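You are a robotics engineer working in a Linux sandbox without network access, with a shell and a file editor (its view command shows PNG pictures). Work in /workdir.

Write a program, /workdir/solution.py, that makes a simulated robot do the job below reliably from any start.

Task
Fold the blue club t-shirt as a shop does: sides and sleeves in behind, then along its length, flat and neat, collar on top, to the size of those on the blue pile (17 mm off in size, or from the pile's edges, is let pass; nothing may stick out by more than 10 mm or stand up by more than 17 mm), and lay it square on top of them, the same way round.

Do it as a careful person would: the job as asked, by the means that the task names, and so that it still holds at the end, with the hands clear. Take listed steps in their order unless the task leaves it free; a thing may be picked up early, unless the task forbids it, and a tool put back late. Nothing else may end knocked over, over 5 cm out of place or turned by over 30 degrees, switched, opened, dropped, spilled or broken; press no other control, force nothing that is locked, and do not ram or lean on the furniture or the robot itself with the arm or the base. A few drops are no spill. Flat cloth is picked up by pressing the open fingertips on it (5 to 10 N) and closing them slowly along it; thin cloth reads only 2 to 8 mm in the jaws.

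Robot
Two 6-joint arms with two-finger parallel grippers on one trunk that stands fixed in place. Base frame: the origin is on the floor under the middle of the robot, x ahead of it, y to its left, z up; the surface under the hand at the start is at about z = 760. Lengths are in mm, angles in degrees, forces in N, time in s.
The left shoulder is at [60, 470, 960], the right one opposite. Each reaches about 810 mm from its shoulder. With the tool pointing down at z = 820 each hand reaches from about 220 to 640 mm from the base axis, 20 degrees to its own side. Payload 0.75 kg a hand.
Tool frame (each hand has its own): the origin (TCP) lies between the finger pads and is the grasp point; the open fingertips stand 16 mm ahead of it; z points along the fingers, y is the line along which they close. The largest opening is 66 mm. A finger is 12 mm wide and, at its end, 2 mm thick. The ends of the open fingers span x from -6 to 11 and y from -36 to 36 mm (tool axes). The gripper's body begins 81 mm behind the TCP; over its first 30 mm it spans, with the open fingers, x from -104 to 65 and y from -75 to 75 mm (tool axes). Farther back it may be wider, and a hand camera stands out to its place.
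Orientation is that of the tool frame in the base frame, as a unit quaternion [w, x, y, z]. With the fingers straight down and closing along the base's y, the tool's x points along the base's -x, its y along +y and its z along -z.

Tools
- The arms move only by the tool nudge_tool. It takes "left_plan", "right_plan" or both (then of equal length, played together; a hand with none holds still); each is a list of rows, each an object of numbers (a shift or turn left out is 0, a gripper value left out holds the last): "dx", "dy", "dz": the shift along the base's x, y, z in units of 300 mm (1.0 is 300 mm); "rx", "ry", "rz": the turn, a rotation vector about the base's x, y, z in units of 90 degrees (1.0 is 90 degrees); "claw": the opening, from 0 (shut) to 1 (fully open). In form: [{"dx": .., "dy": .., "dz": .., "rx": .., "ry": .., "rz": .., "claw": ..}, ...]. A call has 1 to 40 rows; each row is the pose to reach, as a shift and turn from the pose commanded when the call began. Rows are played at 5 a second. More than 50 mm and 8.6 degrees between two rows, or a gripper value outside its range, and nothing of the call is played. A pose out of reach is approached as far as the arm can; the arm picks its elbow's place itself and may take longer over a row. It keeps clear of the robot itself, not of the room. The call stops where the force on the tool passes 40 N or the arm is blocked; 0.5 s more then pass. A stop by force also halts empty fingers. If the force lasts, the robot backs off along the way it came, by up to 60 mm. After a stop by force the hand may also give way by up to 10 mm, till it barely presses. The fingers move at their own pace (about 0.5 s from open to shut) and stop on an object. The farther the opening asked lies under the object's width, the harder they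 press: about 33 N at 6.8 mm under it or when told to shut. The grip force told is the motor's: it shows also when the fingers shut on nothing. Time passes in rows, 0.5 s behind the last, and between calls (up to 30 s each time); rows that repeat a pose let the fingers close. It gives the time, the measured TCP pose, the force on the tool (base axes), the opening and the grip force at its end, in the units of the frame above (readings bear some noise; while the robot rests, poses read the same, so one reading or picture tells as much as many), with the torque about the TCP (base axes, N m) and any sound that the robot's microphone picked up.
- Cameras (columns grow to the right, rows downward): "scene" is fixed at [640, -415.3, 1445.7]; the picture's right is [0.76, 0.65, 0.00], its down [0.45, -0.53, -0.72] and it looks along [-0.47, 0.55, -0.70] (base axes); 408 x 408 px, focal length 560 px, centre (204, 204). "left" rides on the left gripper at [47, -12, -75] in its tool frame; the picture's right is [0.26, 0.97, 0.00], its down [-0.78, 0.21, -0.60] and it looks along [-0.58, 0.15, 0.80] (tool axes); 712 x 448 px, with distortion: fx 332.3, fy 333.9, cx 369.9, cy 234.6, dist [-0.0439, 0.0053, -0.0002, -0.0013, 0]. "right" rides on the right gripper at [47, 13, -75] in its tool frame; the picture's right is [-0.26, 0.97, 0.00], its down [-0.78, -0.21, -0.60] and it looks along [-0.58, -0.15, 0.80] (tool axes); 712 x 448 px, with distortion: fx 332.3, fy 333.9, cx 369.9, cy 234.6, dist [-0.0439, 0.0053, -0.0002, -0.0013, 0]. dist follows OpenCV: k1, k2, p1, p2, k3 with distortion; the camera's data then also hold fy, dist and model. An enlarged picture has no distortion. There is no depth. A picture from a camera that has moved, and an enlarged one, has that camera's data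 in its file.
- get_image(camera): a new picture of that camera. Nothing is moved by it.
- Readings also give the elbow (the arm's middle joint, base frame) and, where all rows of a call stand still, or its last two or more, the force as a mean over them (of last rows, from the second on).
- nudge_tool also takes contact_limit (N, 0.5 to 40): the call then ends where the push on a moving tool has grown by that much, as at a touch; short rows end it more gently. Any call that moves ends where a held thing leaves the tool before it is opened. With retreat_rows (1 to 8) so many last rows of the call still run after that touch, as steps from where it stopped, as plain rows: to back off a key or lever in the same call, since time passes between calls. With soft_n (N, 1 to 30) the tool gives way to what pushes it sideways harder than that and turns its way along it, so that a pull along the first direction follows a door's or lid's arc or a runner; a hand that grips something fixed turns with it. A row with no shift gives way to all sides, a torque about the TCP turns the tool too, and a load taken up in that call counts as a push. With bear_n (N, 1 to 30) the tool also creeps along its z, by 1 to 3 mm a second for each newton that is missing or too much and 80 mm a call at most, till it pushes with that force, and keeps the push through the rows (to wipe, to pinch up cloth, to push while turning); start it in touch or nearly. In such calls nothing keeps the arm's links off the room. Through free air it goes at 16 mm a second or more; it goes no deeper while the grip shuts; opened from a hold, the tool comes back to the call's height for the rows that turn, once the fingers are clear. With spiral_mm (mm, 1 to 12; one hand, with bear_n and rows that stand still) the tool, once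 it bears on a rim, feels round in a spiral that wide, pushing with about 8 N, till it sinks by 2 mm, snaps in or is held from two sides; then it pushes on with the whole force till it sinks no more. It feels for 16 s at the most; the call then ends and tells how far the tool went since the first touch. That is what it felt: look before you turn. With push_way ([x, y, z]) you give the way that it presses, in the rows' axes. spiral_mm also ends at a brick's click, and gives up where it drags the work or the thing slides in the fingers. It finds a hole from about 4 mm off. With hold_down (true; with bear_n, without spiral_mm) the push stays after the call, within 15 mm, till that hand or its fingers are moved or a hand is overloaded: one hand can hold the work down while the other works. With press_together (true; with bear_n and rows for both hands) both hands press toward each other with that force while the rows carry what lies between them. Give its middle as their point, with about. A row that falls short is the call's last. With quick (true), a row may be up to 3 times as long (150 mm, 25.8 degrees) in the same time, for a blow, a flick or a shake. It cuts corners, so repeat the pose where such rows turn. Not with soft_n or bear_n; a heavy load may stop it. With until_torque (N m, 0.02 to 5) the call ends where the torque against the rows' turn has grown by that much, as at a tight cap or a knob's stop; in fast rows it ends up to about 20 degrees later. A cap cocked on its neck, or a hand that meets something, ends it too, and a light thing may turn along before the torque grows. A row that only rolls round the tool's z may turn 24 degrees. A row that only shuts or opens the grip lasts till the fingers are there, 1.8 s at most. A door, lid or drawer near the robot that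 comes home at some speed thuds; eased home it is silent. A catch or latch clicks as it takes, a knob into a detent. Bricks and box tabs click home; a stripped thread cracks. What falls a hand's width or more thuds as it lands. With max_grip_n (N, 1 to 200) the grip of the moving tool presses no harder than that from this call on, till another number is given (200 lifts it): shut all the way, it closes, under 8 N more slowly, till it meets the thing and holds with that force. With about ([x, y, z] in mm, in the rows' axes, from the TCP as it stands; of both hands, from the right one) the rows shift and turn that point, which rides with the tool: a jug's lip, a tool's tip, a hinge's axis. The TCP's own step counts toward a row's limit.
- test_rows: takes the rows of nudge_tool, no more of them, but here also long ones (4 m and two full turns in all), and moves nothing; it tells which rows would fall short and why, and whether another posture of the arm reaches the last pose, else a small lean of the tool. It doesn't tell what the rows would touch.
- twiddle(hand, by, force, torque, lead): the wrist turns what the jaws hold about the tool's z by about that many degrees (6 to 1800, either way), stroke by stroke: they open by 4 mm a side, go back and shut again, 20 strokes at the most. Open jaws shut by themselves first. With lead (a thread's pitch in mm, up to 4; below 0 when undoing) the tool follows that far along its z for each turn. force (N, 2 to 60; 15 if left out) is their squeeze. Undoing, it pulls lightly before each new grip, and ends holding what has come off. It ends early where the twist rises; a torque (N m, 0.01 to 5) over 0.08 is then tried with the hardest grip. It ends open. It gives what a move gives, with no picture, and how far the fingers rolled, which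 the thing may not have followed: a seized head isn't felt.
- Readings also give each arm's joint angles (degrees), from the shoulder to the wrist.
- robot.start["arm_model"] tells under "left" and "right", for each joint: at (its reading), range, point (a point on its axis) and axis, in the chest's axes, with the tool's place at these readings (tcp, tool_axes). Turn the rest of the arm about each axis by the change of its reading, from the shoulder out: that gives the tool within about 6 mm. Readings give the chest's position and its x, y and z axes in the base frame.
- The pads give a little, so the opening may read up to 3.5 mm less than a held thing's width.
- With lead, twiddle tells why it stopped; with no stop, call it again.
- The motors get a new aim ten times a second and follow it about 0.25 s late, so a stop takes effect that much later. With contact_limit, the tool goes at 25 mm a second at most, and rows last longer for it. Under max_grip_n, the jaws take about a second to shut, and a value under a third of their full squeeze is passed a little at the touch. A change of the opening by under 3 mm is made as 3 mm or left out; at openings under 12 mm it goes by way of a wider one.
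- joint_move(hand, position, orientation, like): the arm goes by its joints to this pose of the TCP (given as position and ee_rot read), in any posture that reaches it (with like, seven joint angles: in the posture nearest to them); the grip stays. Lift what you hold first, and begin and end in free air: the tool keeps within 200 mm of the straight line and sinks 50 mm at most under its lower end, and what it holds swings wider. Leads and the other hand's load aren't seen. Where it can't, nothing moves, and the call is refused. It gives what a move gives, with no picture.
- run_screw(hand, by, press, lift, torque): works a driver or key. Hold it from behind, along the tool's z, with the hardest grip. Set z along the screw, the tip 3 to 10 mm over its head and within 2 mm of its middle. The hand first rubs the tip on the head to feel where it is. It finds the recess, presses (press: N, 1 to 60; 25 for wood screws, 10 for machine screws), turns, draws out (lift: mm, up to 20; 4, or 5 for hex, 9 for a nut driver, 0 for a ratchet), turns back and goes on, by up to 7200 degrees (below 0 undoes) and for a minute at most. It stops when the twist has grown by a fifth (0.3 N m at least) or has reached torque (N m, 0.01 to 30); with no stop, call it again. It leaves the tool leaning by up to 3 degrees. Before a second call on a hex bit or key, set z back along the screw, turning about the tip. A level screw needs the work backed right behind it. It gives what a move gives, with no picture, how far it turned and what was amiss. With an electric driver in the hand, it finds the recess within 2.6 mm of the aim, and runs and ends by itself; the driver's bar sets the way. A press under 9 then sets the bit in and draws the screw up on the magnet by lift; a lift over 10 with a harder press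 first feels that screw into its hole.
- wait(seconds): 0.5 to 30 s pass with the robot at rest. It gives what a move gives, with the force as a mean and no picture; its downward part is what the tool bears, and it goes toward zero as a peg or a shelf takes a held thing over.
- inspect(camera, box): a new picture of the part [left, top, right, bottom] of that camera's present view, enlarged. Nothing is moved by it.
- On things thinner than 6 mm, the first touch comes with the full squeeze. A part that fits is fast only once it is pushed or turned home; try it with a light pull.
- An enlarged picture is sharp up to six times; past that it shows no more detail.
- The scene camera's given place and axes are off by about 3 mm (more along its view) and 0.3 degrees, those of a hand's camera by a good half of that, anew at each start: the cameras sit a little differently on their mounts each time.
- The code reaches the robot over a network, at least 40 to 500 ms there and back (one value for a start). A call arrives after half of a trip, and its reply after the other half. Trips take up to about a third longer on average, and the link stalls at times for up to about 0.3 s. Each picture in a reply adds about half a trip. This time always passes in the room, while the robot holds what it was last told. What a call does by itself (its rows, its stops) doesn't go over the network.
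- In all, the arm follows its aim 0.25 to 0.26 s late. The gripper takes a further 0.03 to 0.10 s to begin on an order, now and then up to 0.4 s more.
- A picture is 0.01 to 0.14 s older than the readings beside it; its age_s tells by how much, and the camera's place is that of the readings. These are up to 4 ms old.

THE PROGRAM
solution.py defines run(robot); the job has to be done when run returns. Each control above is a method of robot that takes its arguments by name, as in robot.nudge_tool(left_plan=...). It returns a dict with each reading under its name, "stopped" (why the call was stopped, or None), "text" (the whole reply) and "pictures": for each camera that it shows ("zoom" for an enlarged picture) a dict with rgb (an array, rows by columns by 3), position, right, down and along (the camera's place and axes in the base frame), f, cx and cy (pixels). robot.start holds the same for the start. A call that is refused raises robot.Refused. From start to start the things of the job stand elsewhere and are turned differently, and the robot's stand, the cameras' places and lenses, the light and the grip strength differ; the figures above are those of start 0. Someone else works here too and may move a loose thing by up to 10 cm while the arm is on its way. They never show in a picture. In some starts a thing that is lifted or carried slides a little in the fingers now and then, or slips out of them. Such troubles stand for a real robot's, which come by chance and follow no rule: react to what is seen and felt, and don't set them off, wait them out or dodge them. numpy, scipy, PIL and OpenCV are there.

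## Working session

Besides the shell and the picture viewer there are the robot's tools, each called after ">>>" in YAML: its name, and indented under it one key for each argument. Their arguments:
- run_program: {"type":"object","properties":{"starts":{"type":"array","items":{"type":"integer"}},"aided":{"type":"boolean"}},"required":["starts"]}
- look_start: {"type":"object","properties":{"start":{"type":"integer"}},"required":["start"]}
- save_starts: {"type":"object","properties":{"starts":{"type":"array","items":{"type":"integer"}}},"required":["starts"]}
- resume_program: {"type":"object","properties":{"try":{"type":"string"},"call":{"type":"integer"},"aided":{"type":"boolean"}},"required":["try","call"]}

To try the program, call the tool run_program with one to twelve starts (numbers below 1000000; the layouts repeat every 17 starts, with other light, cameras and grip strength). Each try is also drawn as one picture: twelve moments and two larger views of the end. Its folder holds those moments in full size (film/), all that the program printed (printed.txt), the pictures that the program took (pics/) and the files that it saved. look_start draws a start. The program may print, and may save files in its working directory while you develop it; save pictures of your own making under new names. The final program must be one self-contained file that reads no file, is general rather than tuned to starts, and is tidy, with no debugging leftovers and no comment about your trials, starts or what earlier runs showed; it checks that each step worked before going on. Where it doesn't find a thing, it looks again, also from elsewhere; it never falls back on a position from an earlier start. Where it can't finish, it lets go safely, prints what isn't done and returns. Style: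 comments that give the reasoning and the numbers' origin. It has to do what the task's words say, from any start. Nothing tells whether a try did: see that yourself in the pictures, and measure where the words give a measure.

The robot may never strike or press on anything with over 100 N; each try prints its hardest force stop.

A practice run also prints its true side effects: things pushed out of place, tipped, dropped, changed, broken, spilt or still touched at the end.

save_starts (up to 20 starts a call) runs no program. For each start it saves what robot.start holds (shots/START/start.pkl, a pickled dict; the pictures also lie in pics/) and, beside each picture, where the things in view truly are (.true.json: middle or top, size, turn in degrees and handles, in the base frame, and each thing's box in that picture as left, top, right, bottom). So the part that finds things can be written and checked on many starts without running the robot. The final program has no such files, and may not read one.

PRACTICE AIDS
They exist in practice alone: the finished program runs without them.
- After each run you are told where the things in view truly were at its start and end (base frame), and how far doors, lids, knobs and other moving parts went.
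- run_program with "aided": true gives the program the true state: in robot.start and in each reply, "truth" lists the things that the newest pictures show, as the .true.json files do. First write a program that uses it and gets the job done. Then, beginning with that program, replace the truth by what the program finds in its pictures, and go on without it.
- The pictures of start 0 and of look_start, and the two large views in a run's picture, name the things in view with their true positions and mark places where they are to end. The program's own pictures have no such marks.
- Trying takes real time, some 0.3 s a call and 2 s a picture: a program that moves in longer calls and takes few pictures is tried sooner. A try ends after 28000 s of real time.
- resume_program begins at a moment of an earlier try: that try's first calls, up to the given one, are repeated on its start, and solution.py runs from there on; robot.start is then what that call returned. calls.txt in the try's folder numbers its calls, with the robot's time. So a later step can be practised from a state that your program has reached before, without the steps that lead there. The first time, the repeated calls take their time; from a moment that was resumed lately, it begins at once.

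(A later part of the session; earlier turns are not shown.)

```bash
cd /workdir && cat src/a_head.py src/b_view.py src/c_arm.py
```

```text
import numpy as np
import cv2
from scipy import ndimage
from scipy.optimize import least_squares
from scipy.spatial.transform import Rotation

HANDS = ("left", "right")
TABLE_Z = 760.0
UP = np.array([0.0, 0.0, 1.0])


def unit(v):
    v = np.asarray(v, float)
    return v / max(np.linalg.norm(v), 1e-9)


def norm(v):
    return float(np.linalg.norm(v))


def rot(vector):
    """Rotation matrix of a rotation vector in radians."""
    return cv2.Rodrigues(np.asarray(vector, float))[0]


def rotvec(matrix):
    return Rotation.from_matrix(matrix).as_rotvec()


def at(xy, height=0.0):
    """The point so far above the table."""
    return np.array([xy[0], xy[1], TABLE_Z + height])


def across(v):
    """A plane vector turned a quarter turn to the left."""
    return np.array([-v[1], v[0]])


def heading(degrees):
    return np.array([np.cos(np.radians(degrees)), np.sin(np.radians(degrees))])


def bearing(v):
    return float(np.degrees(np.arctan2(v[1], v[0])))


def wrap(degrees):
    return (degrees + 180.0) % 360.0 - 180.0


def disc(radius):
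    return cv2.getStructuringElement(cv2.MORPH_ELLIPSE, (2 * radius + 1,) * 2)


def grow(mask, radius):
    return cv2.dilate(mask.astype(np.uint8), disc(radius)) > 0


def shrink(mask, radius):
    return cv2.erode(mask.astype(np.uint8), disc(radius)) > 0


# ---------------------------------------------------------------- pictures

# Top views are drawn on one grid over the table: rows run along x, columns along y.
CELL = 1.5
GRID_ORIGIN = np.array([150.0, -810.0])
GRID_SHAPE = (520, 1000)

# Outlines of the fingers in the left camera, as tangents (right, down); the right
# camera is its mirror image. They are drawn a little wide, as the mounts vary.
OPEN_FINGERS = (
    [(-1.3, -0.27), (-0.30, -0.335), (-0.30, -0.21), (-0.90, 0.78), (-1.3, 0.78)],
    [(0.325, -0.175), (0.262, -0.07), (0.435, 0.78), (1.3, 0.78), (1.3, 0.30), (0.87, 0.13)],
)
SHUT_FINGERS = (
    [(0.01, -0.26), (-0.30, -0.13), (-0.52, -0.16), (-0.67, -0.07), (-0.79, 0.20), (-0.80, 0.38),
     (-1.1, 0.78), (1.0, 0.78), (0.91, 0.35), (0.82, 0.13), (0.46, 0.05)],
)


def to_cells(xy):
    """Table coordinates to (column, row) of the grid."""
    return ((np.asarray(xy, float)[..., :2] - GRID_ORIGIN) / CELL)[..., ::-1]


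def from_cells(cells):
    return np.asarray(cells, float)[..., ::-1] * CELL + GRID_ORIGIN


GRID_XY = from_cells(np.dstack(np.meshgrid(np.arange(GRID_SHAPE[1]),
                                           np.arange(GRID_SHAPE[0])))).astype(np.float32)


def blueness(rgb):
    """How much of a pixel's colour is blue over red, -1 to 1, whatever its brightness."""
    rgb = rgb.astype(np.float32)
    return (rgb[..., 2] - rgb[..., 0]) / (rgb[..., 2] + rgb[..., 0] + 16.0)


class View:
    """One picture with its camera; place and axes are corrected once it has been located."""

    def __init__(self, picture, camera, opening=None):
        self.camera = camera
        self.rgb = np.asarray(picture["rgb"])
        self.told_place = np.array(picture["position"], float)
        axes = np.array([picture["right"], picture["down"], picture["along"]], float).T
        self.told_axes = Rotation.from_matrix(axes).as_matrix()
        self.place, self.axes = self.told_place.copy(), self.told_axes.copy()
        self.focal = np.array([picture["f"], picture.get("fy", picture["f"])], float)
        self.centre = np.array([picture["cx"], picture["cy"]], float)
        self.dist = np.array(picture.get("dist", np.zeros(5)), float)
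        self.located = False
        self.clear = np.ones(self.rgb.shape[:2], np.uint8)
        if opening is not None:
            for outline in OPEN_FINGERS if opening > 60 else SHUT_FINGERS + OPEN_FINGERS * (opening > 12):
                outline = np.array(outline) * (1 if camera == "left" else -1, 1)
                cv2.fillPoly(self.clear, [np.int32(np.round(self.pixels(outline)))], 0)

    def pixels(self, tangents):
        x, y = tangents[..., 0], tangents[..., 1]
        k1, k2, p1, p2, k3 = self.dist.astype(x.dtype)
        r2 = np.minimum(x * x + y * y, 3.0)
        gain = 1 + r2 * (k1 + r2 * (k2 + r2 * k3))
        u = x * gain + 2 * p1 * x * y + p2 * (r2 + 2 * x * x)
        v = y * gain + 2 * p2 * x * y + p1 * (r2 + 2 * y * y)
        return np.stack([u, v], -1) * self.focal.astype(x.dtype) + self.centre.astype(x.dtype)

    def tangents(self, points):
        """Directions of base-frame points in the camera; points behind it land far outside."""
        points = np.asarray(points)
        local = (points - self.place.astype(points.dtype)) @ self.axes.astype(points.dtype)
        return np.where(local[..., 2:] > 5, local[..., :2] / np.maximum(local[..., 2:], 5), 3)

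    def project(self, points):
        return self.pixels(self.tangents(points))

    def rays(self, pixels):
        matrix = np.array([[self.focal[0], 0, self.centre[0]], [0, self.focal[1], self.centre[1]], [0, 0, 1]])
        flat = cv2.undistortPoints(np.asarray(pixels, float).reshape(-1, 1, 2), matrix, self.dist)[:, 0]
        return np.c_[flat, np.ones(len(flat))] @ self.axes.T

    def on_plane(self, pixels, height=0.0):
        rays = self.rays(pixels)
        return (self.place + rays * ((TABLE_Z + height - self.place[2]) / rays[:, 2:]))[:, :2]

    def from_above(self, height=0.0):
        """The picture redrawn on the grid: colours, what is seen, and mm per pixel there."""
        points = np.dstack([GRID_XY, np.full(GRID_SHAPE, TABLE_Z + height, np.float32)])
        uv = np.ascontiguousarray(self.project(points), np.float32)
        colours = cv2.remap(self.rgb, uv, None, cv2.INTER_LINEAR)
        seen = cv2.remap(self.clear * 255, uv, None, cv2.INTER_LINEAR) > 250
        offset = points - self.place.astype(np.float32)
        reach = np.linalg.norm(offset, axis=2)
        depth = np.maximum(offset @ self.axes[:, 2].astype(np.float32), 1)
        coarse = np.sqrt(depth ** 3 / max(self.place[2] - TABLE_Z - height, 1)) / self.focal[0]
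        return colours, seen & (reach < 4 * (self.place[2] - TABLE_Z)), coarse.astype(np.float32)

    def pattern(self):
        """The table cover's pattern from above, free of the lighting, and where it shows."""
        colours, seen, coarse = self.from_above()
        smooth = cv2.GaussianBlur(colours, (0, 0), 1.0)
        blue = shrink(blueness(smooth) > 0.15, 3)
        lit = cv2.blur(smooth.max(2), (9, 9)) > 14
        seen = shrink(seen & lit & ~grow(blue, 7), 1) & (coarse < 4.5)
        weight = seen.astype(np.float32)
        green = np.log(smooth[..., 1].astype(np.float32) + 12)
        mean = cv2.GaussianBlur(green * weight, (0, 0), 6) / (cv2.GaussianBlur(weight, (0, 0), 6) + 1e-6)
        return (green - mean) * weight, seen, coarse


def match_patches(pattern, seen, reference, known, search, half=14, most=110):
    """Pairs of table points that show the same piece of pattern in two top views."""
    size = (2 * half + 1,) * 2
    whole = cv2.blur(seen.astype(np.float32), size) > 0.97
    whole &= cv2.blur(pattern * pattern, size) > 0.08 ** 2
    whole &= cv2.blur(known.astype(np.float32), size) > 0.8
    margin = half + search
    whole[:margin] = whole[-margin - 1:] = whole[:, :margin] = whole[:, -margin - 1:] = False
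    stride = max(6, int(np.sqrt(whole.sum() / most)))
    pairs = []
    for row, col in np.argwhere(whole[::stride, ::stride]) * stride:
        patch = pattern[row - half:row + half + 1, col - half:col + half + 1]
        area = reference[row - margin:row + margin + 1, col - margin:col + margin + 1]
        score = cv2.matchTemplate(area, patch, cv2.TM_CCOEFF_NORMED)
        _, best, _, (u, v) = cv2.minMaxLoc(score)
        if best < 0.55 or not (0 < u < 2 * search and 0 < v < 2 * search):
            continue
        du = (score[v, u + 1] - score[v, u - 1]) / (2 * (2 * best - score[v, u + 1] - score[v, u - 1]) + 1e-9)
        dv = (score[v + 1, u] - score[v - 1, u]) / (2 * (2 * best - score[v + 1, u] - score[v - 1, u]) + 1e-9)
        pairs.append([(col, row), (col + u + du - search, row + v + dv - search)])
    return from_cells(np.array(pairs, float).reshape(-1, 2, 2))


def consistent(pairs, tolerance):
    """The pairs that one mapping between two views of a plane explains."""
    if len(pairs) < 8:
        return pairs[:0]
    _, good = cv2.findHomography(pairs[:, 0], pairs[:, 1], cv2.RANSAC, tolerance)
    good = np.zeros(len(pairs), bool) if good is None else good[:, 0] > 0
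    return pairs[good] if good.sum() >= max(8, 0.3 * len(pairs)) else pairs[:0]


def local_rays(view, xy):
    return (np.c_[xy, np.full(len(xy), TABLE_Z)] - view.place) @ view.axes


def hit_table(place, axes, rays):
    rays = rays @ axes.T
    return place[:2] + rays[:, :2] * ((TABLE_Z - place[2]) / rays[:, 2:])


class TableMap:
    """The pattern of the table cover as a map, on which every later picture is located.

    The arms' readings are degrees off, which is centimetres on the table; the
    pattern gives a camera's place to about a millimetre.
    """

    def __init__(self, views):
        for search, tolerance in ((40, 5.0), (10, 2.5), (4, 1.5)):
            links = self.adjust(views, search, tolerance)
        self.sum = np.zeros(GRID_SHAPE, np.float32)
        self.weight = np.zeros(GRID_SHAPE, np.float32)
        for view, count in zip(views, links):
            view.located = count >= 25
            if view.located:
                self.add(view)

    @staticmethod
    def adjust(views, search, tolerance):
        """Move all cameras till their pictures agree; the told poses are weak anchors."""
        tops = [view.pattern() for view in views]
        ties, links = [], np.zeros(len(views), int)
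        for i in range(len(views)):
            for j in range(i):
                pairs = consistent(match_patches(*tops[i][:2], *tops[j][:2], search, most=50), tolerance)
                if len(pairs):
                    ties.append((i, j, local_rays(views[i], pairs[:, 0]), local_rays(views[j], pairs[:, 1])))
                    links[[i, j]] += len(pairs)
        # Errors of the told poses as the robot's description gives them (mm, radians).
        slack = np.array([[3] * 3 + [0.005] * 3 if v.camera == "scene" else [7] * 3 + [0.07] * 3 for v in views])

        now = np.array([np.r_[v.place - v.told_place, rotvec(v.axes @ v.told_axes.T)] for v in views])

        def poses(x):
            moves = now + x.reshape(-1, 6) * slack
            return [(v.told_place + d[:3], rot(d[3:]) @ v.told_axes) for v, d in zip(views, moves)]

        def misfit(x):
            cameras = poses(x)
            gaps = [(hit_table(*cameras[i], a) - hit_table(*cameras[j], b)).ravel() for i, j, a, b in ties]
            return np.concatenate([gap / np.sqrt(1 + np.abs(gap)) for gap in gaps] + [x + (now / slack).ravel()])

        for view, pose in zip(views, poses(least_squares(misfit, np.zeros(now.size), max_nfev=15).x)):
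            view.place, view.axes = pose
        return links

    def add(self, view, only_new=False):
        pattern, seen, coarse = view.pattern()
        weight = seen / np.maximum(coarse, 1.0) ** 4
        if only_new:
            weight[self.weight > 0] *= 0.05
        self.sum += pattern * weight
        self.weight += weight

    def locate(self, view, search=30):
        """Correct a view's pose by the map; it keeps its predicted pose if too little pattern shows."""
        reference = self.sum / (self.weight + 1e-9)
        place, axes = view.place, view.axes
        slack = np.array([6.0] * 3 + [0.03] * 3)
        for reach, tolerance in ((search, 4.0), (5, 1.5)):
            pattern, seen, _ = view.pattern()
            pairs = consistent(match_patches(pattern, seen, reference, self.weight > 0, reach), tolerance)
            if len(pairs) < 12:
                view.place, view.axes = place, axes
                return False
            rays = local_rays(view, pairs[:, 0])

            def misfit(x):
                d = x * slack
                return np.r_[(hit_table(place + d[:3], rot(d[3:]) @ axes, rays) - pairs[:, 1]).ravel(), x]

            fit = least_squares(misfit, np.zeros(6))
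            view.place, view.axes = place + (fit.x * slack)[:3], rot((fit.x * slack)[3:]) @ axes
        view.located = True
        return True


def top_view(views, height=0.0):
    """One picture from above, each spot taken from the views that show it best."""
    total = np.zeros(GRID_SHAPE + (3,), np.float32)
    weights = np.zeros(GRID_SHAPE, np.float32)
    for view in views:
        colours, seen, coarse = view.from_above(height)
        inward = np.minimum(cv2.distanceTransform(seen.astype(np.uint8), cv2.DIST_L2, 3) / 15, 1)
        weight = inward ** 2 / np.maximum(coarse, 0.7) ** 6
        total += colours * weight[..., None]
        weights += weight
    return (total / (weights[..., None] + 1e-12)).astype(np.uint8), weights > 0


# ---------------------------------------------------------------- arms

TIP = np.array([2.5, 0.0, 16.0])   # middle of the fingertips in the tool frame
JAWS = 66.0
# From the fingertips, in tool axes: the gripper's cross-shaped body; with it the open fingers and the wrist.
BODY = np.array([(x, side * y, z) for x, y in ((-106, 40), (-25, 75), (25, 75), (63, 40))
                 for side in (1, -1) for z in (-97.0, -135.0)])
HAND = np.vstack([BODY, [(x, y, 0) for x in (-9, 9) for y in (-36, 36)],
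                  [(*heading(angle) * 52, -250) for angle in range(0, 360, 45)]])
WAYS = np.array([unit(np.r_[heading(angle), slope]) for angle in range(0, 360, 10) for slope in (-1, -0.4, 0, 0.4, 1)])
APART = 14.0      # the least gap between the hands; each may be some millimetres from where it is thought to be
MOST_TURN = 138.0   # of a hand from the way that its arm points; the wrist ends at 175, and leaning uses up some
# Friction holds the three big joints still while their aim is within this much of them.
PLAY = np.radians([0.27, 0.62, 0.55])
UPPER_ARM_KINK = 11.3   # the line shoulder-elbow leans this much more than the shoulder joint reads


def tool_axes(facing, lean=0.0):
    """Fingers level on the table; the tool leans by `lean` degrees, its tips toward `facing`.

    The hand camera looks toward `facing` too, and the fingers close across it.
    """
    angles = np.stack(np.broadcast_arrays(facing, np.negative(lean)), -1)
    return Rotation.from_euler("ZY", angles, degrees=True).as_matrix() * (-1, 1, -1)


def tipped(axes, way, degrees):
    """Tool axes leaned so much, with the tips toward `way`."""
    turns = np.multiply.outer(np.radians(degrees), np.r_[-across(heading(way)), 0])
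    return Rotation.from_rotvec(turns).as_matrix() @ axes


def gaps(left_tip, left_axes, right_tip, right_axes):
    """The gap between the hands for each pair from two stacks of tool axes, by the plane that parts them best."""
    left, right = (WAYS @ (tip[:, None] + axes @ HAND.T) for tip, axes in ((left_tip, left_axes), (right_tip, right_axes)))
    return (right.min(2) - left.max(2)[:, None]).max(2)


class Pose:
    """Where the fingertips truly are to be, with the tool's axes and the opening in mm."""
< truncated lines 345-415 >
...axes[:, 2] * self.hand
            levers = jacobian[:3] + np.cross(jacobian[3:].T, wrist - pose.tip).T
            turns = np.linalg.solve(levers.T @ levers + 10.0 ** 2 * np.eye(3), levers.T @ (wrist - last))
            moving = np.abs(turns) * np.linalg.norm(levers, axis=0) > 0.7
            self.strain = np.where(moving, PLAY * np.sign(turns), self.strain)
            lead = jacobian @ self.strain + offset
            aims.append(Pose(pose.tip + lead[:3], rot(lead[3:]) @ pose.axes, pose.opening))
            last = wrist
        return aims

    def arrived(self, aim, offset, trust):
        """Learn from where a move has ended. Without an aim, the robot has put its own back at the tool."""
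        self.moves += 1
        self.aim = aim or Pose(self.tcp, self.axes)
        jacobian = self.jacobian(self.tcp, self.axes)
        gap = np.r_[self.aim.tip - self.tcp, rotvec(self.aim.axes @ self.axes.T)]
        if aim is None:
            offset = self.offset = np.zeros(6)
        usual = gap - jacobian[:, :3] @ self.strain
        self.offset = self.offset + trust * (usual - self.offset) * (aim is not None)
        self.strain = np.clip(np.linalg.lstsq(jacobian, gap - offset, rcond=None)[0][:3], -PLAY, PLAY)
        self.rest = gap - jacobian[:, :3] @ self.strain

    def carried(self, pose, shift):
        """The pose shifted a little by the big joints alone, so that the wrist's play stays out of it."""
        jacobian = self.jacobian(self.tcp, self.axes)[:, :3]
        levers = jacobian[:3] + np.cross(jacobian[3:].T, self.axes @ TIP).T
        turns = np.linalg.solve(levers.T @ levers + 30.0 ** 2 * np.eye(3), levers.T @ shift)
        return Pose(pose.tip + levers @ turns, rot(jacobian[3:] @ turns) @ pose.axes)

    def note(self, view):
        """Learn from a located picture how far the tool is from its reading."""
        turn = view.axes @ view.told_axes.T
        shift = view.place + turn @ (self.tcp - view.told_place) - self.tcp
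        scale = np.array([2.0] * 3 + [0.012] * 3)   # how well a picture tells it (mm, radians)
        rows = self.jacobian(self.tcp, self.axes) / scale[:, None]
        self.sightings.append((self.tcp, self.moves, rows.T @ rows, rows.T @ (np.r_[shift, rotvec(turn)] / scale)))

    def error(self, tcp, axes):
        """Shift and turn from reading to truth, as joint offsets fitted to near and recent sightings."""
        if not self.sightings:
            return np.zeros(6)
        places, moves, normals, sides = map(np.array, zip(*self.sightings[-40:]))
        weights = (0.5 + np.linalg.norm(places - tcp, axis=1) / 100 + 0.3 * np.minimum(self.moves - moves, 3)) ** -2
        offsets = np.linalg.solve(np.eye(6) / 0.04 ** 2 + np.tensordot(weights, normals, 1), weights @ sides)
        return self.jacobian(tcp, axes) @ offsets

    def truth_of(self, tcp, axes, opening=None):
        error = self.error(tcp, axes)
        axes = rot(error[3:]) @ axes
        return Pose(tcp + error[:3] + axes @ TIP, axes, opening)

    def reading_for(self, pose):
        """The reading at which the tool truly has this pose."""
        tcp = pose.tip - pose.axes @ TIP
        error = self.error(tcp, pose.axes)
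        error = self.error(tcp - error[:3], rot(-error[3:]) @ pose.axes)
        return tcp - error[:3], rot(-error[3:]) @ pose.axes

    def spare(self, tip, axes):
        """Degrees (or mm of clearance) left to the nearest limit, for a stack of tool axes."""
        error = self.error(tip - axes[0] @ TIP, axes[0])
        pointing = axes[:, :, 2] @ rot(-error[3:]).T
        wrist = tip - error[:3] - axes @ TIP - pointing * self.hand - self.shoulder
        span, radius = np.linalg.norm(wrist, axis=1), np.linalg.norm(wrist[:, :2], axis=1)
        cosine = (self.upper ** 2 - self.fore ** 2 + span ** 2) / (2 * span * self.upper)
        upper = np.arctan2(radius, wrist[:, 2]) - np.arccos(np.minimum(cosine, 1))
        elbow = self.upper * np.c_[wrist[:, :2] * (np.sin(upper) / radius)[:, None], np.cos(upper)]
        forearm = (wrist - elbow) / self.fore
        pitch = np.c_[-wrist[:, 1], wrist[:, 0], 0 * radius] / radius[:, None]
        ahead, aside, under = (np.sum(pointing * axis, 1) for axis in (forearm, pitch, np.cross(pitch, forearm)))
        bend, roll = np.degrees([np.arctan2(np.hypot(aside, under), ahead), np.arctan2(np.abs(aside), under)])
        body = tip + np.swapaxes(axes @ BODY.T, 1, 2)
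        if self.pile is not None:
            over = np.abs(self.pile.local(body)) < (PILE_LENGTH / 2 + 25, PILE_WIDTH / 2 + 25)
            body[..., 2] -= PILE_TOP * over.all(2)
        clearance = body[..., 2].min(1) - TABLE_Z
        # Kept in hand: 12 mm of stretch, 1.5 degrees at the shoulder, 6 at the wrist and 8 mm under the
        # gripper's body. Near the straight wrist, or bent upward from it, the forearm would roll over.
        return np.min([(self.upper + self.fore - 12 - span) / 5, self.most_bend - 6 - bend, clearance - 8,
                       self.most_shoulder - 1.5 - np.degrees(upper) + UPPER_ARM_KINK, bend - 20, 95 - roll], 0)

    def leaned(self, pose):
        """The pose, leaned in the arm's plane no more than the arm needs to reach it, and what is then spare."""
        axes = tipped(pose.axes, bearing(pose.tip - self.shoulder), sorted(range(-60, 110), key=abs))
        spare = self.spare(pose.tip, axes)
        best = np.argmax(np.minimum(spare, 0))
        return Pose(pose.tip, axes[best], pose.opening), spare[best]

    def within_reach(self, pose):
        """The pose with the lean that it needs; if no lean will do, it is drawn in toward the shoulder."""
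        inward = np.r_[unit((self.shoulder - pose.tip)[:2]), 0.0]
        for short in range(0, 300, 3):
            near, spare = self.leaned(pose.shifted(inward * short, pose.opening))
            if spare >= 0:
                break
        return near

    def upright(self, tip, opening=None, turn=0.0):
        """Fingers down at `tip`, turned so much from the way that the arm points."""
        return Pose(tip, tool_axes(bearing(tip - self.shoulder) + turn), opening)

    def gaze(self, point, turn, lean, distance):
        """The pose from which the left camera sees `point` between the open fingers; it leans more if it must."""
        sight = np.array([44.5, -12, -91]) + distance * np.array([-0.332, 0.083, 0.94])   # from the fingertips
        for axes in tool_axes(bearing(point - self.shoulder) + turn, np.arange(lean, 70, 3.0)):
            if self.spare(point - axes @ sight, axes[None])[0] >= 0:
                break
        return Pose(point - axes @ sight, axes, JAWS)

    def halfway(self, first, second):
        """The pose between two others. The wrist can't roll round by the back, so it takes the long way."""
        middle = first.toward(second, 0.5)
        turns = [wrap(pose.facing() - bearing(pose.tip - self.shoulder)) for pose in (first, second)]
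        return self.upright(middle.tip, middle.opening, np.mean(turns)) if np.ptp(turns) > 130 else middle

    def stances(self, tip, ridge, turns):
        """The best ways to stand at `tip` with both fingertips level, for a ridge of cloth that runs along
        `ridge`, the hand's turn being between the two `turns`: their faults, and their tool axes."""
        straight = bearing(tip - self.shoulder)
        turn, lean = np.mgrid[0:360:5, -52:53:4].reshape(2, -1)
        turn = wrap(turn + ridge - straight)
        axes = tool_axes(straight + turn, lean)
        fault = (wrap(2 * (straight + turn - ridge)) / 2) ** 2 + 0.1 * lean ** 2 + 0.005 * turn ** 2
        fault[(self.spare(tip, axes) < 0.5) | (turn < turns[0]) | (turn > turns[1])] = np.inf
        best = np.argsort(fault)[:150]
        return fault[best], axes[best]


class Trouble(Exception):
    """A step has not worked; what lies on the table has to be looked at afresh."""


class Rig:
    """Both arms and their cameras."""

    def __init__(self, robot):
        self.robot = robot
        self.arms = {hand: Arm(hand, robot.start) for hand in HANDS}
        self.map = None

    def pose(self, hand):
        """Where the hand truly is."""
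        arm = self.arms[hand]
        return arm.truth_of(arm.tcp, arm.axes, arm.opening)

    def send(self, rows, **options):
        """One call of the arms' tool; the rows are aims, for each hand."""
        arguments = {}
        for hand in rows[0]:
            start = self.arms[hand].aim
            arguments[hand + "_plan"] = plan = []
            for pose in (row[hand] for row in rows):
                values = np.r_[(pose.tip - start.tip) / 300, rotvec(pose.axes @ start.axes.T) / (np.pi / 2)]
                plan.append(dict(zip(("dx", "dy", "dz", "rx", "ry", "rz"), map(float, values))))
                if pose.opening is not None:
                    plan[-1]["claw"] = float(np.clip(pose.opening / JAWS, 0, 1))
        reply = self.robot.nudge_tool(**arguments, **options)
        for arm in self.arms.values():
            arm.read(reply)
        return reply

    def play(self, plans, fine=False, **options):
        """Play rows of true poses, as many for each hand. Fine moves go on from the last one's error."""
        offsets = {hand: self.arms[hand].rest if fine else self.arms[hand].offset for hand in plans}
        aims = {}
        for hand, plan in plans.items():
            arm = self.arms[hand]
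            aims[hand] = arm.aims_for([Pose(*arm.reading_for(pose), pose.opening) for pose in plan], offsets[hand])
        rows, last = [], {hand: self.arms[hand].aim for hand in plans}
        for poses in zip(*aims.values()):   # no step may pass 50 mm or 8.6 degrees
            row = dict(zip(plans, poses))
            parts = max(last[hand].steps_to(row[hand], 49.5, 8.5) for hand in plans)
            rows += [{hand: last[hand].toward(row[hand], (i + 1) / parts) for hand in plans} for i in range(parts)]
            last = row
        for first in range(0, len(rows), 40):
            part = rows[first:first + 40]
            reply, trouble = self.send(part, **options), None
            for hand in plans:
                arm, aim = self.arms[hand], Pose(part[-1][hand].tip, part[-1][hand].axes)
                lost = reply["stopped"] or norm(aim.tip - arm.tcp - arm.offset[:3]) > 40
                # Only a free arm tells its usual error; the first moves and a limit of reach tell most.
                free = arm.opening > 20 and not fine and first + 40 >= len(rows)
                trust = 1.0 if hand + " hand out of reach" in reply["text"] else max(0.25, 1 / (1.3 + arm.moves)) * free
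                arm.arrived(None if lost else aim, offsets[hand], trust)
                if lost:
                    trouble = reply["stopped"] or "the %s arm fell short" % hand
            if trouble:
                raise Trouble("a move has failed: %s" % trouble)

    def reachable(self, poses, linked):
        """The poses as the arms can take them. Linked hands hold one cloth: where one falls short, both give way."""
        for _ in range(3):
            near = {hand: self.arms[hand].within_reach(pose) for hand, pose in poses.items()}
            short = max((near[hand].tip - poses[hand].tip for hand in poses), key=norm)
            if not linked or norm(short) < 1:
                break
            poses = {hand: pose.shifted(short, pose.opening) for hand, pose in poses.items()}
        if len(near) == 2:   # where the hands come close, the left one leans out of the way
            left, right = near["left"], near["right"]
            axes = tipped(left.axes, bearing(right.tip - left.tip), np.arange(0, 60, 2.0))
            room = np.minimum(gaps(left.tip, axes, right.tip, right.axes[None])[:, 0], APART)
            room[1:] += 5 * np.minimum(self.arms["left"].spare(left.tip, axes)[1:], 0)
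            near["left"] = Pose(left.tip, axes[np.argmax(room)], left.opening)
            if room.max() < APART - 6: print('DBG close', room.max(), left.tip, right.tip)
        return near

    def stances(self, grips):
        """Level poses for one hand or both, clear of each other; `grips` holds what Arm.stances takes."""
        faults, axes = zip(*(self.arms[hand].stances(*grip) for hand, grip in grips.items()))
        tips, fault = [grip[0] for grip in grips.values()], faults[0]
        if len(grips) == 2:
            fault = np.where(gaps(tips[0], axes[0], tips[1], axes[1]) < APART, np.inf, np.add.outer(*faults))
        if np.isinf(fault.min()):
            return None
        best = np.unravel_index(np.argmin(fault), fault.shape)
        return {hand: Pose(tip, stack[i]) for hand, tip, stack, i in zip(grips, tips, axes, best)}

    def go(self, *waypoints, step=42.0, turn=7.5, stay=0, linked=False, fine=False):
        """Lead the hands through waypoints (each a pose for every hand), leaning them as reach demands."""
        last, rows = {hand: self.pose(hand) for hand in waypoints[0]}, []
        for poses in waypoints:
            poses = self.reachable(poses, linked)
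            middle = {hand: self.arms[hand].halfway(last[hand], poses[hand]) for hand in poses}
            count = max(middle[hand].steps_to(poses[hand], step / 2, turn / 2) for hand in poses)
            for share in np.linspace(0, 2, count + 1)[1:]:
                ends = (last, middle, share) if share < 1 else (middle, poses, share - 1)
                rows.append(self.reachable({h: ends[0][h].toward(ends[1][h], ends[2]) for h in poses}, linked))
            last = poses
        self.play({hand: [row[hand] for row in rows + rows[-1:] * stay] for hand in last}, fine)

    def settle(self, tips, tolerance=2.0, tries=2):
        """Friction leaves the fingertips some millimetres off: move on by what is missing."""
        for _ in range(tries):
            plans = {}
            for hand, tip in tips.items():
                now = self.pose(hand)
                if norm(tip - now.tip) > tolerance:
                    plans[hand] = [self.arms[hand].carried(now, (tip - now.tip) * share) for share in (0.6, 1.0)]
            if not plans:
                break
            self.play(plans, fine=True)

    def grip(self, openings):
        """Move the fingers alone."""
        self.send([{hand: self.arms[hand].aim.shifted(0, opening) for hand, opening in openings.items()}])

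    def view(self, hand, picture):
        """A hand camera's picture, with its pose as far as the arm's errors are known."""
        arm = self.arms[hand]
        view = View(picture, hand, arm.opening)
        error = arm.error(arm.tcp, arm.axes)
        turn = rot(error[3:])
        view.place = arm.tcp + error[:3] + turn @ (view.told_place - arm.tcp)
        view.axes = turn @ view.told_axes
        return view

    def look(self, hand):
        view = self.view(hand, self.robot.get_image(camera=hand)["pictures"][hand])
        if self.map is not None and self.map.locate(view):
            self.arms[hand].note(view)
        return view
```

```bash
cd /workdir && sed -n 36,118p src/c_arm.py
```

```text
    left, right = (WAYS @ (tip[:, None] + axes @ HAND.T) for tip, axes in ((left_tip, left_axes), (right_tip, right_axes)))
    return (right.min(2) - left.max(2)[:, None]).max(2)


class Pose:
    """Where the fingertips truly are to be, with the tool's axes and the opening in mm."""

    def __init__(self, tip, axes, opening=None):
        self.tip, self.axes, self.opening = np.array(tip, float), axes, opening

    def shifted(self, by, opening=None):
        return Pose(self.tip + by, self.axes, opening)

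    def facing(self):
        """The way that a ridge of cloth between the jaws runs, in degrees."""
        return bearing(-across(self.axes[:2, 1]))

    def steps_to(self, other, step, turn):
        angle = np.degrees(norm(rotvec(other.axes @ self.axes.T)))
        return int(np.ceil(max(1, norm(other.tip - self.tip) / step, angle / turn)))

    def toward(self, other, share):
        turn = rot(rotvec(other.axes @ self.axes.T) * share)
        opening = other.opening
        if opening is not None and self.opening is not None:
            opening = self.opening + (opening - self.opening) * share
        return Pose(self.tip + (other.tip - self.tip) * share, turn @ self.axes, opening)


class Arm:
    """One arm's geometry, and the gap between its readings and the truth."""

    def __init__(self, name, start):
        self.name = name
        model = start["arm_model"][name]
        points = np.array(model["point"]) + start["chest position"]
        self.shoulder = points[1]
        self.upper, self.fore = norm(points[3] - points[1]), norm(points[5] - points[3])
        self.hand = norm(np.array(model["tcp"]) + start["chest position"] - points[5])
        self.most_shoulder, self.most_bend = model["range"][1][1], model["range"][5][1]
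        self.sightings = []
        self.moves = 0
        self.pile = None                       # the frame of the one thing that stands in the way
        self.read(start)
        self.aim = Pose(self.tcp, self.axes)   # the robot's aim, as a reading
        self.strain = np.zeros(3)              # where in its play each big joint rests
        self.offset = np.zeros(6)              # the usual gap from reading to aim, play apart
        self.rest = np.zeros(6)                # that gap after the last move

    def read(self, reply):
        w, x, y, z = reply[self.name + "_ee_rot"]
        self.tcp = np.array(reply[self.name + "_position"], float)
        self.axes = Rotation.from_quat([x, y, z, w]).as_matrix()
        self.opening = reply[self.name + "_grip_width"]
        self.joints = reply[self.name + "_joint angles"]

    def jacobian(self, tcp, axes):
        """How the tool moves and turns with each of the six joints, elbow up."""
        wrist = tcp - axes[:, 2] * self.hand
        out = unit(wrist - self.shoulder)
        span = min(norm(wrist - self.shoulder), self.upper + self.fore - 0.1)
        pitch = unit([-out[1], out[0], 0.0])
        along = (self.upper ** 2 - self.fore ** 2 + span ** 2) / (2 * span)
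        elbow = self.shoulder + out * along + np.cross(out, pitch) * np.sqrt(self.upper ** 2 - along ** 2)
        forearm = unit(wrist - elbow)
        bend = np.cross(forearm, axes[:, 2])
        bend = unit(bend * np.sign(bend @ pitch + 0.3 * norm(bend)) + 0.05 * pitch)
        points = np.array([self.shoulder, self.shoulder, elbow, wrist, wrist, wrist])
        directions = np.array([UP, pitch, pitch, forearm, bend, axes[:, 2]])
        return np.vstack([np.cross(directions, tcp - points).T, directions.T])

    def aims_for(self, readings, offset):
        """Aims that bring the tool to these readings: each joint is led on by its play."""
        aims, last = [], self.tcp - self.axes[:, 2] * self.hand
        for pose in readings:
            jacobian = self.jacobian(pose.tip, pose.axes)[:, :3]
            wrist = pose.tip - pose.axes[:, 2] * self.hand
            levers = jacobian[:3] + np.cross(jacobian[3:].T, wrist - pose.tip).T
            turns = np.linalg.solve(levers.T @ levers + 10.0 ** 2 * np.eye(3), levers.T @ (wrist - last))
            moving = np.abs(turns) * np.linalg.norm(levers, axis=0) > 0.7
            self.strain = np.where(moving, PLAY * np.sign(turns), self.strain)
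            lead = jacobian @ self.strain + offset
            aims.append(Pose(pose.tip + lead[:3], rot(lead[3:]) @ pose.axes, pose.opening))
```

```bash
cd /workdir && cat src/d_sight.py src/e_cloth.py
```

```text
# ---------------------------------------------------------------- what lies on the table

BLUE = 0.15   # the shirts' blueness is over 0.3 even in shade; that of the cover and the print is under 0.05

# Shapes are in mm: (toward the collar, to the left of that). The pile's were measured on its top shirt.
PILE_TOP = 42.0
PILE_LENGTH, PILE_WIDTH = 222.0, 180.0


def mirrored(half):
    """A whole outline from its left half."""
    half = np.array(half, float)
    return np.vstack([half, half[::-1] * (1, -1)])


PILE_OUTLINE = mirrored([(-110, 70), (-102, 83), (-75, 87), (80, 90), (90, 84), (99, 61), (108, 50), (98, 20)])
PILE_PRINT = mirrored([(-80, 12), (-55, 12), (2, 36)])


def cells_in(polygon):
    mask = np.zeros(GRID_SHAPE, np.uint8)
    cv2.fillPoly(mask, [np.int32(np.round(to_cells(polygon) * 8))], 1, shift=3)
    return mask > 0


def sample(image, xy):
    """Values of a top view at table points."""
    cells = to_cells(xy)
    return ndimage.map_coordinates(image.astype(np.float32), [cells[..., 1], cells[..., 0]], order=1, mode="nearest")


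def depth_in(mask):
    """Distance from the mask's rim in mm, positive inside."""
    inside, outside = (cv2.distanceTransform(m.astype(np.uint8), cv2.DIST_L2, 5) for m in (mask, ~mask))
    return np.where(mask, inside - 0.5, 0.5 - outside) * CELL


def largest_part(mask):
    count, labels, stats, _ = cv2.connectedComponentsWithStats(mask.astype(np.uint8))
    return labels == 1 + np.argmax(stats[1:, cv2.CC_STAT_AREA]) if count > 1 else mask


def along_rim(polygon, spacing=6.0):
    """Evenly spaced points on a polygon."""
    pieces = zip(polygon, np.roll(polygon, -1, 0))
    return np.vstack([np.linspace(a, b, max(1, int(norm(b - a) / spacing)), endpoint=False) for a, b in pieces])


class Frame:
    """A place on the table with a heading in degrees."""

    def __init__(self, origin, angle):
        self.origin, self.angle = np.array(origin, float), float(angle)
        self.axes = np.array([heading(angle), across(heading(angle))])

    def __call__(self, points):
        return self.origin + np.asarray(points, float) @ self.axes

    def local(self, xy):
        return (np.asarray(xy, float)[..., :2] - self.origin) @ self.axes.T


def search_shape(evidence, polygons, rim):
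    """The frame in which a shape (an outline, then its holes) covers most of the evidence (-1 to 1) and
    least of it lies just outside the points of its `rim`; with the share that agrees."""
    coarse = 4
    small = cv2.resize(evidence.astype(np.float32), None, fx=1 / coarse, fy=1 / coarse, interpolation=cv2.INTER_AREA)
    size, middle = CELL * coarse, (polygons[0].min(0) + polygons[0].max(0)) / 2
    half = int(np.linalg.norm(polygons[0] - middle, axis=1).max() / size) + 6
    best = (-np.inf, None)
    for angle in range(0, 360, 4):
        turned = Frame((half, half), angle)
        body, band = np.zeros((2, 2 * half + 1, 2 * half + 1), np.uint8)
        cv2.fillPoly(body, [np.int32(np.round(turned((p - middle) / size)[:, ::-1] * 8)) for p in polygons], 1, shift=3)
        band[tuple(np.int32(np.round(turned((rim - middle) / size))).T)] = 1
        weights = np.float32(np.where(grow(band, 3), 2.0 * body - 1, 0.3 * body))
        scores = cv2.filter2D(small, -1, weights / np.abs(weights).sum(), borderType=cv2.BORDER_CONSTANT)
        _, score, _, cell = cv2.minMaxLoc(scores)
        if score > best[0]:
            place = Frame(from_cells((np.array(cell) + 0.5) * coarse - 0.5), angle)
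            best = (score, Frame(place(-middle), angle))
    return best


def snap(frame, points, mask, seen, scale=3.0):
    """Move a frame till its points lie on the mask's rim; points far from the rim count little."""
    depth, known = depth_in(mask), shrink(seen, 3)

    def moved(x):
        return Frame(frame.origin + x[:2] * 10, frame.angle + x[2] * 3)

    points = points[sample(known, frame(points)) > 0.5]
    if len(points) < 10:
        return frame
    return moved(least_squares(lambda x: sample(depth, moved(x)(points)), np.zeros(3), loss="cauchy",
                               f_scale=scale, diff_step=None, x_scale=1.0, jac="3-point").x)


def table_edge(views):
    """The x at which the red cover begins; the table's edge runs along y."""
    colours, seen = top_view(views)
    colours = colours.astype(np.float32) + 5
    red = (colours[..., 0] > 2 * colours[..., 1]) & (colours[..., 0] > 1.6 * colours[..., 2])
    middle = np.abs(GRID_XY[0, :, 1] - 150) < 350
    share = red[:, middle].sum(1) / np.maximum(seen[:, middle].sum(1), 50)
    covered = np.flatnonzero(ndimage.minimum_filter1d(share, 15, origin=-7) > 0.04)
    if not len(covered):
        raise Trouble("the table's edge is not in view")
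    return float(GRID_XY[covered[0], 0, 0])


def blue_in(views, height):
    """Where the views show blue at this height, and where they show anything."""
    colours, seen = top_view(views, height)
    return (blueness(cv2.GaussianBlur(colours, (0, 0), 0.8)) > BLUE) & seen, seen


def find_pile(views):
    """The frame of the pile's top shirt, by its outline and its print; None if it is not in view."""
    blue, seen = blue_in(views, PILE_TOP - 5)
    score, frame = search_shape(2.0 * blue - seen, [PILE_OUTLINE, PILE_PRINT], np.vstack([along_rim(PILE_OUTLINE), along_rim(PILE_PRINT)]))
    print('DBG pile score', round(score, 2))
    if score < 0.55:
        return None
    solid = ndimage.binary_fill_holes(shrink(grow(blue, 5), 5))
    return snap(frame, along_rim(PILE_OUTLINE), solid, seen)


class Sight:
    """The loose shirt from above: its outline, and its print."""

    def __init__(self, views, pile, height=6.0):
        self.views, self.height = views, height
        votes = np.zeros(GRID_SHAPE, np.float32)
        self.seen = np.zeros(GRID_SHAPE, bool)
        for view in views:
            colours, seen, coarse = view.from_above(height)
            if pile is not None:
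                seen &= ~self.behind(pile, view, height)
            tint = blueness(cv2.GaussianBlur(colours, (0, 0), 0.8))
            # A raised fold hides the cover from one side only, so red that is seen outweighs blue.
            # Grey may be cover, but also print, deep shade or an arm.
            light = colours.max(2)
            blue = tint > BLUE * np.clip(light / 70, 0.35, 1)   # in deep shade all colours fade
            vote = np.where(blue, 1.0, np.where(tint < -0.25, -4.0, -0.9 * (light > 60)))
            votes += seen * vote / np.maximum(coarse, 0.7) ** 3
            self.seen |= seen
        self.blue = grow(shrink(votes > 0, 1), 1)
        # The print is white: gaps of its size within the blue are cloth too.
        self.cloth = ndimage.binary_fill_holes(largest_part(shrink(grow(self.blue, 4), 4)))
        self.area = self.cloth.sum() * CELL ** 2
        self.points = GRID_XY[self.cloth].astype(float)
        self.depth = depth_in(self.cloth)

    @staticmethod
    def behind(pile, view, height):
        """The cells that the pile hides from a camera; its lower shirt may stand out by 15 mm."""
        corners = pile(mirrored([(-PILE_LENGTH / 2 - 12, PILE_WIDTH / 2 + 15), (PILE_LENGTH / 2 + 15, PILE_WIDTH / 2 + 15)]))
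        above = view.place[2] - TABLE_Z
        shadow = view.place[:2] + (corners - view.place[:2]) * (above - height) / (above - PILE_TOP)
        return cells_in(cv2.convexHull(np.float32(np.vstack([corners, shadow])))[:, 0])

    def tip(self, way, inset=15.0):
        """The spot just inside the cloth's farthest end in this direction, and the way that end points."""
        inner = self.points[sample(self.depth, self.points) > 4]
        end = inner[np.argmax(inner @ way)]
        near = self.points[np.linalg.norm(self.points - end, axis=1) < 40]
        out = unit(end - near.mean(0))
        return end - out * (inset - 5), out

    def corner(self, near, out, radius):
        """The cloth's corner that points toward `out`, within `radius` of `near`; None if there is none."""
        inner = self.points[sample(self.depth, self.points) > 3]
        inner = inner[np.linalg.norm(inner - near, axis=1) < radius + 8]
        corner = inner[np.argmax(inner @ out)] + out * 4 if len(inner) else None
        return corner if len(inner) and norm(corner - near) < radius else None

    def ends(self):
        """The two tips that lie farthest apart, the left one first."""
        hull = cv2.convexHull(np.float32(self.points))[:, 0].astype(float)
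        gaps = hull[:, None] - hull
        way = unit(gaps[np.unravel_index(np.argmax(np.linalg.norm(gaps, axis=2)), gaps.shape[:2])])
        way = way * np.sign(way[1] or 1)
        return self.tip(way), self.tip(-way)

    def reach(self, point, way, most=70.0):
        """How far the cloth goes on from a point in this direction; negative if it ends before the point."""
        steps = np.arange(-most, most, 0.5)
        inside = sample(self.depth, point + np.outer(steps, way)) > 0
        return float(steps[np.flatnonzero(inside)[-1]]) if inside.any() else -most

    def agrees(self, view, pile, spot):
        """Whether a closer picture still shows the cloth round this spot where it was."""
        close = Sight([view], pile)
        zone = close.seen & self.seen & (np.linalg.norm(GRID_XY - spot[:2].astype(np.float32), axis=2) < 90)
        wrong = zone & ((close.blue & (self.depth < -14)) | (~close.blue & shrink(self.blue, 8)))
        return wrong.sum() < 0.12 * zone.sum() + 30


# The shirt as it lies flat, from the middle of its hem; measured on pictures of it.
SHIRT = mirrored([(0, 157), (242, 159), (236, 200), (315, 248), (372, 165), (408, 72), (424, 53), (412, 35)])
SHIRT_PRINT = mirrored([(200, 55), (228, 55), (322, 45)])
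SHIRT_LENGTH, SHIRT_SIDE = 424.0, 157.0
SLEEVE_TIP = SHIRT[3]


def cut(polygon, point, away):
    """What is left of a polygon when all beyond `point`, in the direction `away`, is taken off."""
    beyond = (polygon - point) @ np.asarray(away, float)
    kept = []
    for a, b, over_a, over_b in zip(polygon, np.roll(polygon, -1, 0), beyond, np.roll(beyond, -1)):
        if over_a <= 0:
            kept.append(a)
        if over_a * over_b < 0:
            kept.append(a + (b - a) * over_a / (over_a - over_b))
    return np.array(kept)


def between(left, right):
    """The shirt between two lines along it."""
    return cut(cut(SHIRT, (0, left), (0, 1)), (0, right), (0, -1))


class Lie:
    """Where a flat part of the shirt lies. Only its true edges are fitted, unless it is `whole`."""

    def __init__(self, sight, part, whole=False):
        rim = along_rim(part)
        rim = rim[[whole or cv2.pointPolygonTest(np.float32(SHIRT), tuple(point), True) < 1.5 for point in rim]]
        _, frame = search_shape(2.0 * sight.cloth - sight.seen, [part], rim)
        self.frame = frame = snap(frame, rim, sight.cloth, sight.seen)
        self.misfit = float(np.minimum(np.abs(sample(sight.depth, frame(rim))), 15).mean())
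        # Only the front bears a print.
        self.front = (cells_in(frame(SHIRT_PRINT)) & sight.cloth & ~sight.blue).sum() * CELL ** 2 > 200


def flat_side(sight):
    """The lie of a sleeve with its shoulder and armpit, and its side (1 or -1); None if none lies flat."""
    part = np.vstack([[(120, 158)], SHIRT[1:6], [(400, 30), (330, 10), (215, 85)]])
    lie, side = min(((Lie(sight, part * (1, side)), side) for side in (1, -1)), key=lambda known: known[0].misfit)
    print('DBG side', round(lie.misfit, 1), side, lie.front, round(lie.frame.angle))
    return (lie, side) if lie.misfit < 3.3 else None   # mm; true fits are off by 1 to 3, false ones by 4 and more


# ---------------------------------------------------------------- handling cloth

# Hand poses (x, y, height, facing, lean) whose pictures together show the whole work place,
# and those that show the pile's side of the table.
OVER_SHIRT = {"left": (325, 195, 420, -60, 0), "right": (350, -445, 435, 105, -12)}
OVER_PILE = {"left": (290, 400, 420, -15, -4), "right": (374, -300, 400, 10, -8)}


def outlook(places, ahead=0.0):
    return {hand: Pose(at((x + ahead, y), height), tool_axes(facing, lean), JAWS)
            for hand, (x, y, height, facing, lean) in places.items()}


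def both(opening):
    return dict.fromkeys(HANDS, opening)


class Bench:
    """The table with the pile on it, and the plain moves of work with cloth."""

    def __init__(self, robot):
        self.rig = rig = Rig(robot)
        pictures = robot.start["pictures"]
        views = [View(pictures["scene"], "scene")] + [rig.view(hand, pictures[hand]) for hand in HANDS]
        for places in (OVER_PILE, OVER_SHIRT):
            rig.go(outlook(places))
            views += [rig.look(hand) for hand in HANDS]
        rig.map = TableMap(views)
        for hand, view in zip(HANDS, views[-2:]):
            rig.arms[hand].note(view)
        self.edge = table_edge(views)
        self.set_pile(find_pile(views[-4:]))
        self.sight = Sight(views[-2:], self.pile)

    def set_pile(self, frame):
        self.pile = frame
        for arm in self.rig.arms.values():
            arm.pile = frame

    def look(self, hands):
        """Pictures from these hands; what they show of the cover for the first time extends the map."""
        views = [self.rig.look(hand) for hand in hands]
        for view in views:
            if view.located:
                self.rig.map.add(view, only_new=True)
        return views

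    def survey(self, height=6.0):
        """Look at the shirt from above with both hands; its widest part is so high."""
        self.rig.go(outlook(OVER_SHIRT, 0.9 * max(0.0, self.edge - 240)))
        self.sight = Sight(self.look(HANDS), self.pile, height)
        return self.sight

    def stances(self, grips, spin=0.0, most=MOST_TURN):
        """Poses for pinches (for each hand a spot, and the way that the ridge is to run) after which the
        wrists can still turn by `spin`; None if they are out of reach."""
        if any(spot is None for spot, _ in grips.values()):
            return None
        turns = (-MOST_TURN - min(spin, 0), most - max(spin, 0))
        return self.rig.stances({hand: (at(spot), ridge, turns) for hand, (spot, ridge) in grips.items()})

    def take(self, choose, openings, least=0.3, height=1.5):
        """Pinch the cloth at the poses that `choose` picks from the sight; a miss is followed by a fresh look."""
        for miss in range(3):
            poses = choose()
            if poses is None:
                raise Trouble("the cloth is out of reach")
            if self.pinch(poses, openings, height - 2 * miss):
                if all(least < self.rig.arms[hand].opening < 14 for hand in poses):
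                    return
                self.let_go(openings)
            self.survey(self.sight.height)
        raise Trouble("the fingers got no hold of the cloth")

    def pinch(self, poses, openings, height):
        """Shut the fingers on the table at these poses, unless a look from close by shows the shirt moved."""
        rig = self.rig
        rig.go({**outlook(OVER_PILE), **{hand: pose.shifted(UP * 75, JAWS) for hand, pose in poses.items()}})
        if not all([self.sight.agrees(rig.look(hand), self.pile, pose.tip) for hand, pose in poses.items()]):
            print('DBG moved')
            return False
        rig.go({hand: pose.shifted(UP * (height + 26), openings[hand]) for hand, pose in poses.items()})
        for above in (20.0, 0.0):
            rig.settle({hand: pose.tip + UP * (height + above) for hand, pose in poses.items()}, tries=1)
        rig.grip(dict.fromkeys(poses, 0.0))
        print('DBG pinch', {h: (rig.pose(h).tip - p.tip, rig.arms[h].opening, round(p.facing()), round(np.degrees(np.arccos(min(1, -p.axes[2, 2]))))) for h, p in poses.items()})
        return True

    def check_hold(self, hands):
        for hand in hands:
            if self.rig.arms[hand].opening < 0.2:   # empty jaws read 0, two layers of cloth about 2
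                raise Trouble("the cloth has slipped from the %s hand" % hand)

    def let_go(self, openings, onward=None):
        """Open the fingers and lift them. At the end of a fold the hands move `onward` as they open, so
        that the rear fingers don't push the fold back but stroke the pinched ends flat."""
        rig = self.rig
        if onward is None or self.sweep is None:
            rig.grip(openings)
        else:
            rig.grip(dict.fromkeys(openings, 13.0))
            rig.go(*({hand: rig.pose(hand).shifted(np.r_[onward * (opening / 2 - 6 + more), 0.2 * more + 1], opening)
                      for hand, opening in openings.items()} for more in (0, self.sweep)), step=9, fine=True)
        rig.go({hand: rig.pose(hand).shifted(UP * 90) for hand in openings})

    def put_down(self):
        """After a mishap: lower whatever the hands still hold onto the free part of the table, and let go."""
        arms = self.rig.arms
        holding = [hand for hand in HANDS if 0.2 <= arms[hand].opening < 15]
        try:
            tips = {hand: self.rig.pose(hand).tip for hand in holding}
            if holding and max(tip[2] for tip in tips.values()) > TABLE_Z + 40:
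                middle = np.mean(list(tips.values()), 0)
                shift = np.array([self.edge + 150, min(middle[1], -80.0), middle[2]]) - middle
                self.rig.go(*({hand: arms[hand].upright(np.r_[(tip + shift)[:2], z]) for hand, tip in tips.items()}
                              for z in (max(middle[2], TABLE_Z + 200), TABLE_Z + 35)), linked=True)
        finally:
            self.let_go(both(40.0))

    def lay_line(self, start, end):
        """Hang the shirt from the right hand and lay it in a line: its farthest corner comes to lie free."""
        rig = self.rig
        lifted = rig.pose("right").shifted(UP * 100)
        rig.go({"right": lifted}, {"right": Pose(at(start, 540), tool_axes(5))}, stay=3)
        self.check_hold(["right"])
        rig.go(*({"right": Pose(tip, tool_axes(5))} for tip in (at(start, 510), at(end + unit(start - end) * 60, 30), at(end, 18))))
        self.let_go({"right": 30.0})


class Hold:
    """The shirt in both hands. Moves are given in a frame that goes with the shirt, and the wrists turn with it.

    A place is (frame, d, n, height); each of the last three is one number, or one for each hand.
    """

    def __init__(self, bench, frame):
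        self.bench, self.rig, self.angle = bench, bench.rig, frame.angle
        poses = [self.rig.pose(hand) for hand in HANDS]
        self.d, self.n = frame.local([pose.tip for pose in poses]).T
        straights = [bearing(pose.tip - self.rig.arms[hand].shoulder) for hand, pose in zip(HANDS, poses)]
        self.facings = [straight + wrap(pose.facing() - straight) for straight, pose in zip(straights, poses)]

    def grips(self, frame, *place):
        """For each hand: the hand's name, its arm, where its fingertips are, and its turn."""
        for hand, facing, d, n, height in zip(HANDS, self.facings, *(np.broadcast_to(value, 2) for value in place)):
            arm, tip = self.rig.arms[hand], at(frame((d, n)), height)
            turn = facing + wrap(frame.angle - self.angle) - bearing(tip - arm.shoulder)
            yield hand, arm, tip, np.clip(turn, -MOST_TURN, MOST_TURN)

    def poses(self, *place):
        return {hand: arm.upright(tip, None, turn) for hand, arm, tip, turn in self.grips(*place)}

    def move(self, *places, **options):
        self.rig.go(*(self.poses(*place) for place in places), linked=True, **options)
        self.bench.check_hold(HANDS)

    def lower(self, *places, step=18.0):
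        """The same, slowly, and ending just at the last place with the fingertips level if they can be."""
        last = self.rig.stances({hand: (tip, bearing(tip - arm.shoulder) + turn, np.clip((turn - 30, turn + 30), -MOST_TURN, MOST_TURN))
                                 for hand, arm, tip, turn in self.grips(*places[-1])}) or self.poses(*places[-1])
        self.rig.go(*(self.poses(*place) for place in places[:-1]), last, linked=True, step=step)
        self.rig.settle({hand: pose.tip for hand, pose in last.items()}, 2.5, 1)
        print('DBG lowered', {h: (self.rig.pose(h).tip - p.tip, self.rig.arms[h].opening, round(p.facing()), round(np.degrees(np.arccos(min(1, -p.axes[2, 2]))))) for h, p in last.items()})
        self.bench.check_hold(HANDS)
```

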